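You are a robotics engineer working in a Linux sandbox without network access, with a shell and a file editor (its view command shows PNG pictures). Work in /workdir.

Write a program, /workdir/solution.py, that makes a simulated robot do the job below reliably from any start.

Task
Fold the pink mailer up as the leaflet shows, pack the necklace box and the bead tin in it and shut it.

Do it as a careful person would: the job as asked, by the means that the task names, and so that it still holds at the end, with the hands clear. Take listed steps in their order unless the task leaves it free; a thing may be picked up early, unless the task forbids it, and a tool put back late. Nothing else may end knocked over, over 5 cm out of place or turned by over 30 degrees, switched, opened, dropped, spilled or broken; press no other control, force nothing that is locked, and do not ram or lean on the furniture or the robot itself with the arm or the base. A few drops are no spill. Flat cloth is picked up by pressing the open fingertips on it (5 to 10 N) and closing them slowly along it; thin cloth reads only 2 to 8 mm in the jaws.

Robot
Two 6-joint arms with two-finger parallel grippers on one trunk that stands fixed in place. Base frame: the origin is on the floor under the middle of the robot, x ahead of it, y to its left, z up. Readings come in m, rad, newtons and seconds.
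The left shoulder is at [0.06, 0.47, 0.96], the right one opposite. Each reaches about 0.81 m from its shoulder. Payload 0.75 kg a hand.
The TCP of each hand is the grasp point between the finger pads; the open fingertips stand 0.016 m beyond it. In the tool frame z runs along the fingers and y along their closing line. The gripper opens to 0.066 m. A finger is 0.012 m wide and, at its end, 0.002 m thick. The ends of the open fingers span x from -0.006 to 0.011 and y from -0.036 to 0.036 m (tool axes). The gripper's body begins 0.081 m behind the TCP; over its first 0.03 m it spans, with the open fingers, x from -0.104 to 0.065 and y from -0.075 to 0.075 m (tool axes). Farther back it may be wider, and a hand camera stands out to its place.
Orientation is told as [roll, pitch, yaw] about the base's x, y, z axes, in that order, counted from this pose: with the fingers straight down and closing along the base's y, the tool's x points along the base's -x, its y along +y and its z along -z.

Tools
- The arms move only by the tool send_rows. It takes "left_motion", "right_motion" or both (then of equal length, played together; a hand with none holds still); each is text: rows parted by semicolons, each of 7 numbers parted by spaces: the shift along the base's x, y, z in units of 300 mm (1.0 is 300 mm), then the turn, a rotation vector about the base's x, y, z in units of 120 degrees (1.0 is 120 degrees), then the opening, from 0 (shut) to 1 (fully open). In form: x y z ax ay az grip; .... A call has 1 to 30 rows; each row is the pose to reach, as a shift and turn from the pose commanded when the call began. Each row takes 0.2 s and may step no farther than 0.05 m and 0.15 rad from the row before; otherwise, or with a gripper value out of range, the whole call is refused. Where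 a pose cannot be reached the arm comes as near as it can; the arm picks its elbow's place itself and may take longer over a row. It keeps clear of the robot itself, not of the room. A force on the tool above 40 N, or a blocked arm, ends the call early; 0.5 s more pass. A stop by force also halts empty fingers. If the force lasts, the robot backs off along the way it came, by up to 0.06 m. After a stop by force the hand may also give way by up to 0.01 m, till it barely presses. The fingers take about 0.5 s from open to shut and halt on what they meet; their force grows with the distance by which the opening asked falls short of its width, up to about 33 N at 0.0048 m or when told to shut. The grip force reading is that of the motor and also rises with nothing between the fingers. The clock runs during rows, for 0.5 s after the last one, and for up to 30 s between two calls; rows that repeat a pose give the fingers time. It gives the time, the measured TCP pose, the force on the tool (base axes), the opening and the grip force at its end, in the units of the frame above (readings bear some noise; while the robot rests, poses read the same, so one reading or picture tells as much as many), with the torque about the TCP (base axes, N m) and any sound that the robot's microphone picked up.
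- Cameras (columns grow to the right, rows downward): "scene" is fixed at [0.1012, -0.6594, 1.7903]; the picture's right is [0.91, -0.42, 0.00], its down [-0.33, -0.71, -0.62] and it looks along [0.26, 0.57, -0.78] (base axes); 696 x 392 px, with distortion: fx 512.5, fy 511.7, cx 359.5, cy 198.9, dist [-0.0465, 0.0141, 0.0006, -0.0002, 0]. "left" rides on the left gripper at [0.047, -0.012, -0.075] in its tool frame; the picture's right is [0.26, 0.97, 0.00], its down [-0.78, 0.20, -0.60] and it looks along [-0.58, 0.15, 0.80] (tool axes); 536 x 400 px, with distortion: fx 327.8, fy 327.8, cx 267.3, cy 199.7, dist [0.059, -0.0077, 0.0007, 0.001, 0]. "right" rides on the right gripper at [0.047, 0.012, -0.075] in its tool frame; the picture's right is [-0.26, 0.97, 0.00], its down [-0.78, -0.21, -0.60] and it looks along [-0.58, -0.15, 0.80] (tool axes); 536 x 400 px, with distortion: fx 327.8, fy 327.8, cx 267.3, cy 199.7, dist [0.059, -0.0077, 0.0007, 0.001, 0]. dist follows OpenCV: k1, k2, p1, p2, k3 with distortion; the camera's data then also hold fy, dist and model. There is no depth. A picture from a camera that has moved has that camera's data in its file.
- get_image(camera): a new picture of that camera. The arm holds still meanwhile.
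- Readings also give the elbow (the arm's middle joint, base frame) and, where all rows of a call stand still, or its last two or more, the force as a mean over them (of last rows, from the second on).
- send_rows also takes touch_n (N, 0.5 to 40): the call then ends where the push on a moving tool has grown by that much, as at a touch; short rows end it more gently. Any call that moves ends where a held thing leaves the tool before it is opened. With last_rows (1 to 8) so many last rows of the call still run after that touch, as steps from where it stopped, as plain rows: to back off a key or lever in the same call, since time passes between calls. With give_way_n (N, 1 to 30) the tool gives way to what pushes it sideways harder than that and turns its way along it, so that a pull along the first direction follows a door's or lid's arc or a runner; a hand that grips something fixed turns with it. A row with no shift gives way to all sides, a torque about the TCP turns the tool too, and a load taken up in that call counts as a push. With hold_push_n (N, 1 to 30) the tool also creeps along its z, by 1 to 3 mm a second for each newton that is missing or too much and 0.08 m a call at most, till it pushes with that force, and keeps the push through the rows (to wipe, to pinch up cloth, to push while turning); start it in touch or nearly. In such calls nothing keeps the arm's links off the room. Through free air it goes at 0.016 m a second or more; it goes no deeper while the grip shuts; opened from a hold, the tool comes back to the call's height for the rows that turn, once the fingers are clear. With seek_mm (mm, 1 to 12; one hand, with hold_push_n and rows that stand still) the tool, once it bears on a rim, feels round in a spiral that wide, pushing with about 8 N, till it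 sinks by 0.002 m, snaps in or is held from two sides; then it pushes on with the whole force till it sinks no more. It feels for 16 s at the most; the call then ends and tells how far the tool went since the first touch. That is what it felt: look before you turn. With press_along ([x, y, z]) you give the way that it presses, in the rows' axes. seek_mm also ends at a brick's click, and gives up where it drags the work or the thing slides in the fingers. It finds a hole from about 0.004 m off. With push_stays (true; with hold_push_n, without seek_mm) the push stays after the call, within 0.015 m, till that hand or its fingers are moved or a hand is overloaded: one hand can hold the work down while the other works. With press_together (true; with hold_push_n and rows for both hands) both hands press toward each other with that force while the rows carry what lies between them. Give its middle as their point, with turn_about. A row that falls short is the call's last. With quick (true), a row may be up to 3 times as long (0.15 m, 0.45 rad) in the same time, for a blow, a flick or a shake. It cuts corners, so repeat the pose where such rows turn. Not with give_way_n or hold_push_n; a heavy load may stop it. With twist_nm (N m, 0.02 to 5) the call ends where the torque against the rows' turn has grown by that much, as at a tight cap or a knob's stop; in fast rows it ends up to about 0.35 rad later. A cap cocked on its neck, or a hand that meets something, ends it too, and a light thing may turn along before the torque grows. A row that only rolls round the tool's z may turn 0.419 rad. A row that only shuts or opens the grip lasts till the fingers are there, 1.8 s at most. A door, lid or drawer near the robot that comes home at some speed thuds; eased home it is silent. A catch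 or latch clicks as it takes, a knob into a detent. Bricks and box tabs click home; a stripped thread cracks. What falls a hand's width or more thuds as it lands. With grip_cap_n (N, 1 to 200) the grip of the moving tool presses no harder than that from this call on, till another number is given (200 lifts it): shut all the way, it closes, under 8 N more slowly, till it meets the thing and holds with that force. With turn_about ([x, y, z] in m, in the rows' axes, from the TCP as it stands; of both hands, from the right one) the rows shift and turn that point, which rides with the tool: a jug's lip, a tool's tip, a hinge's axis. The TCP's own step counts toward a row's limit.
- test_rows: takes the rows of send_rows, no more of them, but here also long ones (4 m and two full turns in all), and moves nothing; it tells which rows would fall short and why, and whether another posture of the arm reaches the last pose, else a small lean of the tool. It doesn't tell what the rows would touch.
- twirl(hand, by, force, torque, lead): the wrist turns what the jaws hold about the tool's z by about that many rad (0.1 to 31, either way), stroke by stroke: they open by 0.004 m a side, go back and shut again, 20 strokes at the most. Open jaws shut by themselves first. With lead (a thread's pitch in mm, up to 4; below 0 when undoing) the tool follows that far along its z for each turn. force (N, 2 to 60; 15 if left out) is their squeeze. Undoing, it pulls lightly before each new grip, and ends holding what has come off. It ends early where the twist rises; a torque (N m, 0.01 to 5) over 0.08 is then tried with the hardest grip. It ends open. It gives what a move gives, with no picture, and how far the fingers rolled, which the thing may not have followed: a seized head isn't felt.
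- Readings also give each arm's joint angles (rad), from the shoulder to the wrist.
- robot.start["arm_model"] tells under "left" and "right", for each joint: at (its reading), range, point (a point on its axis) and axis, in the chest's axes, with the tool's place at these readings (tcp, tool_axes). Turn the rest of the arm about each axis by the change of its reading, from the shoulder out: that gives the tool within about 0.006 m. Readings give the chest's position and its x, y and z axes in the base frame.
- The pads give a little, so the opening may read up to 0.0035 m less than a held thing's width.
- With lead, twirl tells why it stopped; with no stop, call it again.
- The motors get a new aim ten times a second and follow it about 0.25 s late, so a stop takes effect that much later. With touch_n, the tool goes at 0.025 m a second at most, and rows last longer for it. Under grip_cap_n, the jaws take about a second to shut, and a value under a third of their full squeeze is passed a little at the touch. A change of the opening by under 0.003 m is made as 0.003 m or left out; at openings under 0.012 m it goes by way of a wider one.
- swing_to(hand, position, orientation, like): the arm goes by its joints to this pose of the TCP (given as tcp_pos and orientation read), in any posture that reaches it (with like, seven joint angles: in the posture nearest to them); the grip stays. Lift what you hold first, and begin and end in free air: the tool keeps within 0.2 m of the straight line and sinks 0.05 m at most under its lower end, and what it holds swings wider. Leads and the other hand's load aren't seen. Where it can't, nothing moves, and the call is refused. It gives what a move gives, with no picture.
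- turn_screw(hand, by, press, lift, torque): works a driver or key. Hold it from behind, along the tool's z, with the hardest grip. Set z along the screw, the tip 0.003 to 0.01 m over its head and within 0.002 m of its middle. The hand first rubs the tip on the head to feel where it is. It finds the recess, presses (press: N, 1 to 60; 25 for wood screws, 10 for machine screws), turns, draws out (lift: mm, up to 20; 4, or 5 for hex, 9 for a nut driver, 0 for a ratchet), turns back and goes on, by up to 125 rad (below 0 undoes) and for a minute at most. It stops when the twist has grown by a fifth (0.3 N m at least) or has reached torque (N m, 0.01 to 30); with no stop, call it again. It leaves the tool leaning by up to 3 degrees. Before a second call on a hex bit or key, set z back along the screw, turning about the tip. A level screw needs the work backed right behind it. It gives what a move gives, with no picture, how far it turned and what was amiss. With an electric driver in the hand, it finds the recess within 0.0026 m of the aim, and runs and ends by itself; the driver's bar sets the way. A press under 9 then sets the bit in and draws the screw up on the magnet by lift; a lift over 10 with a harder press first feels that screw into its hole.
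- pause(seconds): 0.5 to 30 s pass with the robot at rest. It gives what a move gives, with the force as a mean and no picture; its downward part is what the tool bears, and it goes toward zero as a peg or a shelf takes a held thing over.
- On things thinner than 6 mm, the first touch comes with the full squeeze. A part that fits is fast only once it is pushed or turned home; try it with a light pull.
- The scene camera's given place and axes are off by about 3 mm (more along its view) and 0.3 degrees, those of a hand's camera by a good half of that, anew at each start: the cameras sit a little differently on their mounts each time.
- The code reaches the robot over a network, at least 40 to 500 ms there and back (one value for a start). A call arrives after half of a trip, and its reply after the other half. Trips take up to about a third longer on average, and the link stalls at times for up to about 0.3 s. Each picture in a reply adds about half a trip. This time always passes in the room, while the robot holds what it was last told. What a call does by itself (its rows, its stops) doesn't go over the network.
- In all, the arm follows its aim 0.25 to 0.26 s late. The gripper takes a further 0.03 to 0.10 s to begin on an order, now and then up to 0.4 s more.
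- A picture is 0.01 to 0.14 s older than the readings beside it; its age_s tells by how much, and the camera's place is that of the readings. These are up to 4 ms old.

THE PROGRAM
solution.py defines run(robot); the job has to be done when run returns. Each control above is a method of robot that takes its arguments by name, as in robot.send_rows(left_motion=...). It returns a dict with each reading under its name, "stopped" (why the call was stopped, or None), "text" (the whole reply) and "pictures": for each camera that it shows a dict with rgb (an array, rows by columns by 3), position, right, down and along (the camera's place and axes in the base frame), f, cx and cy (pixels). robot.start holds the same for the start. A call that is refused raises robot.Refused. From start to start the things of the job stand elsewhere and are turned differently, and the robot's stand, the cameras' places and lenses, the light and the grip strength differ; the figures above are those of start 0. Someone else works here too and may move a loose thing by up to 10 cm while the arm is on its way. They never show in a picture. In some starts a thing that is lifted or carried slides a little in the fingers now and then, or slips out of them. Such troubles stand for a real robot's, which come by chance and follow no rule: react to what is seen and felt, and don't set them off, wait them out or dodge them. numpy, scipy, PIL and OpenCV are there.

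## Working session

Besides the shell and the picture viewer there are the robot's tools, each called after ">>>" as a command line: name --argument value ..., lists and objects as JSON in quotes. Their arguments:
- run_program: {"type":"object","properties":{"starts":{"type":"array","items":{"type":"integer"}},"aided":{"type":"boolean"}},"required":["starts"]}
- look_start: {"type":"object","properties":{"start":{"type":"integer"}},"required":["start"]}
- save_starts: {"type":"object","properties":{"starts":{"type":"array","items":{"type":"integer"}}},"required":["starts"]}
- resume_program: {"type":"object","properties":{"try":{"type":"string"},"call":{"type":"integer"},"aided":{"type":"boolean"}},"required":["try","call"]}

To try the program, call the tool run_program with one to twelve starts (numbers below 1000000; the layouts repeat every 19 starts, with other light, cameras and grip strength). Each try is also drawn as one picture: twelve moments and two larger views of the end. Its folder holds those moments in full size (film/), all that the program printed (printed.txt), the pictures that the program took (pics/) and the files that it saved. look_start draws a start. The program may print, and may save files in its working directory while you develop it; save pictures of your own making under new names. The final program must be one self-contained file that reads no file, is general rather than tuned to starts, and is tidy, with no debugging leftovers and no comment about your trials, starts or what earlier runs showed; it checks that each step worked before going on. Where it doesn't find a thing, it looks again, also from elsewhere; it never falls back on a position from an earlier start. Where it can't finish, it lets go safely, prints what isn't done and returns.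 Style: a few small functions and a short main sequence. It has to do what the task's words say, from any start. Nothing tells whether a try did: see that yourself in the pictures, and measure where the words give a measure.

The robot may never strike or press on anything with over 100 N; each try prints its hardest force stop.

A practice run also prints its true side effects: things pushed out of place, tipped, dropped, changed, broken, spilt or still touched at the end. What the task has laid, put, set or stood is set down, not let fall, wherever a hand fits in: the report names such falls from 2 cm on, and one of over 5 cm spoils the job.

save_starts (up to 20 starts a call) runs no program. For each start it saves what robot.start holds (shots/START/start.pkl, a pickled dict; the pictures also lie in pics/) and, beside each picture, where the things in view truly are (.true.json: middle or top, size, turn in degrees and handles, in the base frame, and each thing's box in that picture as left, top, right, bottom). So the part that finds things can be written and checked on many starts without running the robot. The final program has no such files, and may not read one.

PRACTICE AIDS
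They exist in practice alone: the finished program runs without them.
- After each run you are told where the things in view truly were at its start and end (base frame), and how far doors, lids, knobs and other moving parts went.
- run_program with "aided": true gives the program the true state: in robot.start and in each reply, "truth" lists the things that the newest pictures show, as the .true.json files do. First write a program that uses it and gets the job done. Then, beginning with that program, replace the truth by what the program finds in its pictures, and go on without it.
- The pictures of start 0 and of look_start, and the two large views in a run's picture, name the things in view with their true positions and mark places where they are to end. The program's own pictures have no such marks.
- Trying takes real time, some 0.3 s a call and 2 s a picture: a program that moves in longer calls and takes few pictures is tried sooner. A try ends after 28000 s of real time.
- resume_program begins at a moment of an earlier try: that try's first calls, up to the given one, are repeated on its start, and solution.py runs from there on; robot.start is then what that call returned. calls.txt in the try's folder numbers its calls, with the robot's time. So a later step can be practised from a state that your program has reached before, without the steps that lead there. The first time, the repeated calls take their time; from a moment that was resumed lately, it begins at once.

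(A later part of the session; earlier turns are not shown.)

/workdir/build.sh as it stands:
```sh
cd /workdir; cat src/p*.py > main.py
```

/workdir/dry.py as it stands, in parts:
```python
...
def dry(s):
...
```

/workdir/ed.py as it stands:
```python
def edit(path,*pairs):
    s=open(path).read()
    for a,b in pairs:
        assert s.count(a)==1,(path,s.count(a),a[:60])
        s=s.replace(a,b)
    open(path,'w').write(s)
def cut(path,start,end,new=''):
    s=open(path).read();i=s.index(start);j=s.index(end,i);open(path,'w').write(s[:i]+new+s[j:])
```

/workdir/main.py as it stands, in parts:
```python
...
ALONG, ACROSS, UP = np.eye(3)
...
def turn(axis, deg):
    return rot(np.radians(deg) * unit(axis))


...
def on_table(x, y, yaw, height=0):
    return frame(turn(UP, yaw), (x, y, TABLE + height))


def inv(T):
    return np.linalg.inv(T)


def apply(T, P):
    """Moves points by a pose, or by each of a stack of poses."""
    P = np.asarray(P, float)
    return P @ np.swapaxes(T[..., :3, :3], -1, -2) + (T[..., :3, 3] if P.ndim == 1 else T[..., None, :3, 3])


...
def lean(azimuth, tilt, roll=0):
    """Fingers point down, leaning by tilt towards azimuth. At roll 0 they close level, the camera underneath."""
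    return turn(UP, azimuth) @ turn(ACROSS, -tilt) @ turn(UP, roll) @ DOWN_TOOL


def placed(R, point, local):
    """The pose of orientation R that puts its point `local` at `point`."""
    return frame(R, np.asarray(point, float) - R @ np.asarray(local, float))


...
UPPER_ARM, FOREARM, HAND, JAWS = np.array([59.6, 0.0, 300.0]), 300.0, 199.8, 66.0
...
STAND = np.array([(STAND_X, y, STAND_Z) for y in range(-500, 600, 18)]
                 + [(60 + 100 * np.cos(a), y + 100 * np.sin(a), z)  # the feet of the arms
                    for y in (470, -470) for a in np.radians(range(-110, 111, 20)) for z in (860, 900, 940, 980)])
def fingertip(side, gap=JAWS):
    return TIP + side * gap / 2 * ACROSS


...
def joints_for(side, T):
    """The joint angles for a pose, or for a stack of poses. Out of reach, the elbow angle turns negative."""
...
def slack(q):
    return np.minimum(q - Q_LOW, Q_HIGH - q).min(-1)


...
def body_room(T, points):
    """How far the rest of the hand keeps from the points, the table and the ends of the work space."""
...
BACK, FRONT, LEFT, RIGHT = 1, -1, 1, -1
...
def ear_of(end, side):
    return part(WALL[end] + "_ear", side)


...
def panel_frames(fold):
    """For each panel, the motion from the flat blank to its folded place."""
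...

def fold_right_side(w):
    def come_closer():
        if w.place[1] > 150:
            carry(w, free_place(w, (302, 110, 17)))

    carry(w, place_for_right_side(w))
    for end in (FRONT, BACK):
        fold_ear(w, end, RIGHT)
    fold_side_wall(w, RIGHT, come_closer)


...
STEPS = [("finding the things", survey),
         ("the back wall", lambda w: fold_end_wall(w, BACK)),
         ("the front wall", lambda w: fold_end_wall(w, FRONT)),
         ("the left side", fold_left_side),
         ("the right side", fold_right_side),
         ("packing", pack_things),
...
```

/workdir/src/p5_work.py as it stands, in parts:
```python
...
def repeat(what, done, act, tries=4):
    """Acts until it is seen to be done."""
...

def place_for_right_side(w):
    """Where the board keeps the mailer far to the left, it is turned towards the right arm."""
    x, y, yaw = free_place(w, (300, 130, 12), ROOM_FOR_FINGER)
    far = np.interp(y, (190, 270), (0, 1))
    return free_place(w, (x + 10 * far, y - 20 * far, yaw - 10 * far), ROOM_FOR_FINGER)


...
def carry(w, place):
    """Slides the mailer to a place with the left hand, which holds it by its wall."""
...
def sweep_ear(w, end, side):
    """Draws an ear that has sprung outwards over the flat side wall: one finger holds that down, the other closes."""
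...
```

>>> resume_program --try "081_start578658" --call 509 --aided true

```text
start 578658: the program ran to its end; ended at 1045 s after 3 calls; force stops 0; side effects: order box left side is still touched; order box left inner is still touched; picture: runs/082_start578658/film.png
truly, at the start (base frame, m): pink mailer middle [0.346, 0.279, 0.741], turned -72.0 degrees; necklace box middle [0.443, -0.03, 0.758], turned -57.0 degrees; pink mailer inside top [0.35, 0.28, 0.743], turned -72.0 degrees; bead tin middle [0.352, -0.08, 0.757], turned 119.0 degrees; pink mailer left back ear middle [0.395, 0.424, 0.741], turned to 0.0 degrees (shut 90.0, open 0.0); pink mailer left lid wing middle [0.488, 0.442, 0.741], turned to 0.0 degrees (shut 90.0, open 0.0); blue bead board middle [0.408, -0.049, 0.744], turned -61.0 degrees; pink mailer left outer wall middle [0.306, 0.402, 0.741], turned to 0.0 degrees (shut 90.0, open 0.0); pink mailer back wall middle [0.435, 0.308, 0.741], turned to -0.0 degrees (shut 90.0, open 0.0); pink mailer left wall top middle [0.295, 0.435, 0.741], turned to 0.0 degrees (shut 90.0, open 0.0); pink mailer lid middle [0.522, 0.336, 0.741], turned to -0.0 degrees (shut 90.0, open 0.0); pink mailer left inner wall middle [0.284, 0.468, 0.741], turned to 0.0 degrees (shut 90.0, open 0.0); pink mailer right inner wall middle [0.409, 0.089, 0.741], turned to 0.0 degrees (shut 90.0, open 0.0); pink mailer right wall top middle [0.398, 0.122, 0.741], turned to 0.0 degrees (shut 90.0, open 0.0); pink mailer right front ear middle [0.298, 0.134, 0.741], turned to -0.0 degrees (shut 90.0, open 0.0); pink mailer right outer wall middle [0.387, 0.155, 0.741], turned to 0.0 degrees (shut 90.0, open 0.0)
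truly, at the end (base frame, m): pink mailer middle [0.307, 0.27, 0.741], turned -88.0 degrees; necklace box middle [0.443, -0.03, 0.758], turned -57.0 degrees; pink mailer inside top [0.311, 0.27, 0.743], turned -88.0 degrees; bead tin middle [0.352, -0.08, 0.757], turned 119.0 degrees; pink mailer left outer wall middle [0.305, 0.368, 0.773], turned to 89.9 degrees (shut 90.0, open 0.0); pink mailer left inner wall middle [0.305, 0.362, 0.773], turned to 86.7 degrees (shut 90.0, open 0.0); pink mailer left wall top middle [0.305, 0.365, 0.804], turned to 93.7 degrees (shut 90.0, open 0.0); pink mailer right front ear middle [0.239, 0.147, 0.771], turned to -19.3 degrees (shut 90.0, open 0.0); pink mailer left back ear middle [0.34, 0.366, 0.773], turned to 89.6 degrees (shut 90.0, open 0.0); pink mailer right inner wall middle [0.313, 0.071, 0.742], turned to 0.1 degrees (shut 90.0, open 0.0); pink mailer right wall top middle [0.312, 0.105, 0.742], turned to 0.0 degrees (shut 90.0, open 0.0); pink mailer right outer wall middle [0.311, 0.14, 0.742], turned to 0.1 degrees (shut 90.0, open 0.0); pink mailer front wall middle [0.245, 0.268, 0.773], turned to 88.2 degrees (shut 90.0, open 0.0); pink mailer back wall middle [0.37, 0.272, 0.773], turned to 88.1 degrees (shut 90.0, open 0.0); pink mailer left lid wing middle [0.37, 0.382, 0.865], turned to 0.2 degrees (shut 90.0, open 0.0); pink mailer right back ear middle [0.378, 0.15, 0.772], turned to -9.3 degrees (shut 90.0, open 0.0)
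truly, parts that move: pink mailer left back ear turns from 90 (shut) to 0 (open) degrees: 0 at the start, -49.5 to 149.2 on the way, 89.6 at the end; pink mailer left lid wing turns from 90 (shut) to 0 (open) degrees: 0 at the start, 0 to 0.2 on the way, 0.2 at the end; pink mailer left outer wall turns from 90 (shut) to 0 (open) degrees: 0 at the start, -0.1 to 90.5 on the way, 89.9 at the end; pink mailer back wall turns from 90 (shut) to 0 (open) degrees: -0 at the start, -0.1 to 145.4 on the way, 88.1 at the end; pink mailer left wall top turns from 90 (shut) to 0 (open) degrees: 0 at the start, 0 to 97.5 on the way, 93.7 at the end; pink mailer lid turns from 90 (shut) to 0 (open) degrees: -0 at the start, -0 to -0 on the way, -0 at the end; pink mailer left inner wall turns from 90 (shut) to 0 (open) degrees: 0 at the start, 0 to 110.3 on the way, 86.7 at the end; pink mailer right inner wall turns from 90 (shut) to 0 (open) degrees: 0 at the start, 0 to 2.2 on the way, 0.1 at the end
{'right_tcp_pos': [0.2405, 0.0896, 0.7849], 'right_orientation': [-0.033, -0.67, 1.662], 'right_joint angles': [1.169, 0.749, 0.0, 1.541, 0.878, 0.351, -1.244]}
ght_wrist_force: [3.4, 8.4, -7.2]
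right_ft_torque: [0.05, -0.16, 0.02]
right_finger_gap: 0.066
right_gripper_force: 0.0
right_joint angles: [1.169, 0.749, 0.0, 1.541, 0.878, 0.351, -1.244]
right_elbow: [0.1569, -0.242, 1.139]
right joints allow a turn about the tool's z of: [3.665, -1.745]
chest position: [0.0, -0.0001, 0.9601]
chest axes: [[1.0, 0.0, 0.0], [0.0, 1.0, 0.0001], [0.0, -0.0001, 1.0]]
in and down -> right hand would fall short: row 3, 4 (row 3: the arm would meet the robot's body; short by 0.008 m and 0.0 rad; no clear posture reaches the last pose from here; it does with the tool turned by [-0.262, -0.017, -0.017] rad about the base axes)
same, 15 mm further out -> every row is in reach
same, 30 mm further out -> every row is in reach
```

```bash
cd /workdir; cp old/main_081.py solution.py; python3 - <<'E'
from main import *
np.set_printoptions(precision=2,suppress=True)
end,side=FRONT,RIGHT
for place in ((307,270,2),(300,274,0),(300,235,8),(300,130,12)):
  for ear in (-19,-32):
    M=on_table(*place);out=[]
    for swivel,tilt in ((0,40),(8,40),(16,40),(0,30),(8,30),(16,32)):
        R = max((lean(-90 * side, tilt, roll) for roll in (6, -6)), key=lambda R: R[0, 1] * R[2, 1] * end)
        anchor = -np.sign(R[0, 1]) * end
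        R = turn(UP, swivel*end*side) @ R
        u = max(15, end * apply(panel_frames(dict(front=88,right_front_ear=ear))['right_front_ear'], (106 * end, 152 * side, 0))[0] - 56) * end
        dv=JAWS*np.sin(np.radians(swivel))*0.7
        T=np.array([M @ placed(R, (u, (v-dv) * side, z), fingertip(anchor)) for v, z in ((180, 35), (165, 20), (132, 12), (132, 1))])
        out.append(f"s{swivel}t{tilt}: {slack(joints_for(side,T)).min():.2f}/{body_room(T[1:],STAND).min():.0f}")
        if place[1]==270 and ear==-19: print('   moving tip',swivel,tilt,apply(inv(M)@T[-1],fingertip(-anchor)),'anchor',apply(inv(M)@T[-1],fingertip(anchor)))
    print(place,ear,*out)
for ear in (-32,-19,0,20,35):
    F=panel_frames(dict(front=88,right_front_ear=ear))['right_front_ear'];print(ear,apply(F,[(-63.5,-152,0),(-106,-152,0),(-121,-127,0)]).round(0).tolist())
E
```

```text
   moving tip 0 40 [ -92.56 -126.72    5.43] anchor [ -26.92 -132.      1.  ]
   moving tip 8 40 [ -92.66 -129.47    5.43] anchor [ -26.92 -125.57    1.  ]
   moving tip 16 40 [ -91.47 -132.28    5.43] anchor [ -26.92 -119.27    1.  ]
   moving tip 0 30 [ -92.56 -126.03    4.45] anchor [ -26.92 -132.      1.  ]
   moving tip 8 30 [ -92.75 -128.79    4.45] anchor [ -26.92 -125.57    1.  ]
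   moving tip 16 32 [ -91.63 -131.73    4.66] anchor [ -26.92 -119.27    1.  ]
(307, 270, 2) -19 s0t40: 0.25/-2 s8t40: 0.22/7 s16t40: 0.18/13 s0t30: 0.21/-3 s8t30: 0.18/4 s16t32: 0.15/8
(307, 270, 2) -32 s0t40: 0.23/-14 s8t40: 0.24/-3 s16t40: 0.20/3 s0t30: 0.22/-14 s8t30: 0.19/-6 s16t32: 0.17/0
(300, 274, 0) -19 s0t40: 0.21/-16 s8t40: 0.23/-6 s16t40: 0.19/2 s0t30: 0.21/-16 s8t30: 0.18/-8 s16t32: 0.15/0
(300, 274, 0) -32 s0t40: 0.19/-28 s8t40: 0.24/-17 s16t40: 0.20/-7 s0t30: 0.22/-21 s8t30: 0.19/-19 s16t32: 0.17/-9
(300, 235, 8) -19 s0t40: 0.33/12 s8t40: 0.29/16 s16t40: 0.25/21 s0t30: 0.30/10 s8t30: 0.27/12 s16t32: 0.24/16
(300, 235, 8) -32 s0t40: 0.31/1 s8t40: 0.31/7 s16t40: 0.27/13 s0t30: 0.32/-1 s8t30: 0.29/4 s16t32: 0.26/8
(300, 130, 12) -19 s0t40: 0.40/22 s8t40: 0.47/25 s16t40: 0.44/26 s0t30: 0.37/18 s8t30: 0.47/21 s16t32: 0.45/22
(300, 130, 12) -32 s0t40: 0.39/13 s8t40: 0.49/16 s16t40: 0.45/20 s0t30: 0.35/9 s8t30: 0.45/12 s16t32: 0.47/18
-32 [[-93.0, -143.0, 2.0], [-94.0, -143.0, 45.0], [-82.0, -121.0, 60.0]]
-19 [[-81.0, -148.0, 3.0], [-83.0, -148.0, 45.0], [-75.0, -125.0, 60.0]]
0 [[-63.0, -152.0, 3.0], [-64.0, -152.0, 46.0], [-65.0, -127.0, 61.0]]
20 [[-43.0, -149.0, 4.0], [-45.0, -149.0, 47.0], [-54.0, -126.0, 61.0]]
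35 [[-30.0, -142.0, 4.0], [-32.0, -142.0, 47.0], [-46.0, -122.0, 61.0]]
```

```bash
cd /workdir; python3 - <<'E'
from ed import *
edit('src/p5_work.py',
 ("def place_for_right_side(w):","def place_for_right_side(w, further_out=0):"),
 ("(x + 10 * far, y - 20 * far, yaw - 10 * far)","(x + 10 * far + further_out, y - 20 * far, yaw - 10 * far)"))
edit('src/p6_main.py',
 ('''def fold_right_side(w):
    def come_closer():''','''def fold_right_side(w):
    def draw_in(attempt):
        """The open hand needs room between the front ear and the robot's stand."""
        carry(w, place_for_right_side(w, 22 + 10 * attempt))
        sweep_ear(w, FRONT, RIGHT)

    def come_closer():'''),
 ('''    carry(w, place_for_right_side(w))
    for end''','''    repeat("the right front ear is not drawn in", lambda: w.fold[ear_of(FRONT, RIGHT)] > 0, draw_in)
    carry(w, place_for_right_side(w))
    for end'''))
E
sh build.sh
cat > /tmp/d.py <<'E'
import sys; sys.path.insert(0,'/workdir')
import dry, main as m
from main import *
sw=m.sweep_ear;ca=m.carry
def my(w,end,side):
    if side==RIGHT: print('   sweep',end,w.place.round())
    sw(w,end,side)
m.sweep_ear=my
flt=m.fold_left_side
def left(w): flt(w);w.fold.update(right_front_ear=-25.0,right_back_ear=-9.0)
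dry.STEPS[3]=('left',left);dry.STEPS[:]=dry.STEPS[:5]
for s in sys.argv[1:]: dry.dry(int(s))
E
(timeout 550 python3 /tmp/d.py 13 12 11 0 > /tmp/a.txt 2>&1 & timeout 550 python3 /tmp/d.py 1 17 15 6 > /tmp/b.txt 2>&1; wait); cat /tmp/a.txt /tmp/b.txt | cut -c1-260; cat go.sh
```

```text
   sweep -1 [332. 285.   2.]
   sweep 1 [310. 275.   2.]
13 ok 451 t1270 cpu57 [324, 275, 0] [425, 317, -3] [425, 317, -3] [302, 170, 17]
    l slack q4 square_wall -0.04; l slack q4 fold_side_wall/roll_in -0.04; l travel pinch_wall/travel -7.15; l body fold_side_wall/carry -0.65; l body  0.1;
   sweep -1 [326. 217.   8.]
   sweep 1 [304. 222.   8.]
12 ok 449 t1248 cpu52 [319, 204, 1] [426, 181, -3] [426, 181, -3] [302, 125, 17]
    l body fold_ear/travel -1.44; l travel fold_ear/travel -1.44; l body fold_ear 3.81; l slack q4 fold_ear/look/travel -0.0;
   sweep -1 [334. 201.  10.]
   sweep 1 [312. 206.  10.]
11 ok 444 t1223 cpu57 [319, 200, 0] [419, 170, -3] [419, 170, -3] [312, 115, 17]
   
   sweep -1 [322. 130.  12.]
   sweep 1 [300. 130.  12.]
0 ok 436 t1206 cpu59 [323, 126, 0] [424, 153, -3] [424, 153, -3] [300, 130, 12]
    l body fold_ear/travel 1.87; l travel fold_ear/travel 1.87; r slack q4 fold_ear/sweep_ear/travel -0.0;
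   sweep -1 [328. 242.   6.]
   sweep 1 [306. 242.   6.]
1 ok 454 t1245 cpu59 [323, 235, 0] [421, 236, -5] [421, 236, -5] [302, 135, 17]
   
   sweep -1 [323. 204.  11.]
   sweep 1 [301. 194.  11.]
17 ok 441 t1202 cpu57 [319, 198, 0] [420, 232, -3] [420, 232, -3] [302, 110, 17]
    l slack q4 fold_ear/sweep_ear/look -0.0; l slack q4 fold_ear/travel -0.0; l body fold_ear/travel -0.61; l travel fold_ear/travel -0.61; l travel pinch_wall/travel 4.4;
   sweep -1 [332. 160.  12.]
   sweep 1 [310. 155.  12.]
15 ok 457 t1236 cpu54 [319, 153, 0] [421, 187, -3] [421, 187, -3] [302, 110, 17]
    l travel fold_ear/travel 4.13;
   sweep -1 [322. 155.  12.]
   sweep 1 [300. 130.  12.]
6 ok 429 t1168 cpu65 [319, 143, 0] [429, 185, -4] [429, 185, -4] [300, 130, 12]
    l body fold_ear/travel 0.88; l travel fold_ear/travel 0.88;
# usage: sh go.sh 'kwargs' [file with a script(w)]
cd /workdir; sh build.sh
{ echo "import sys;sys.path.insert(0,'/workdir')"; echo "import harness;from harness import *"; [ -n "$2" ] && cat $2; echo "def run(robot): harness.run(robot,$1)"; } > solution.py
```

```bash
cd /workdir; cp main.py old/main_083.py; sh go.sh 'override=False,scene=False'; cat solution.py
```

```text
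import sys;sys.path.insert(0,'/workdir')
import harness;from harness import *
def run(robot): harness.run(robot,override=False,scene=False)
```

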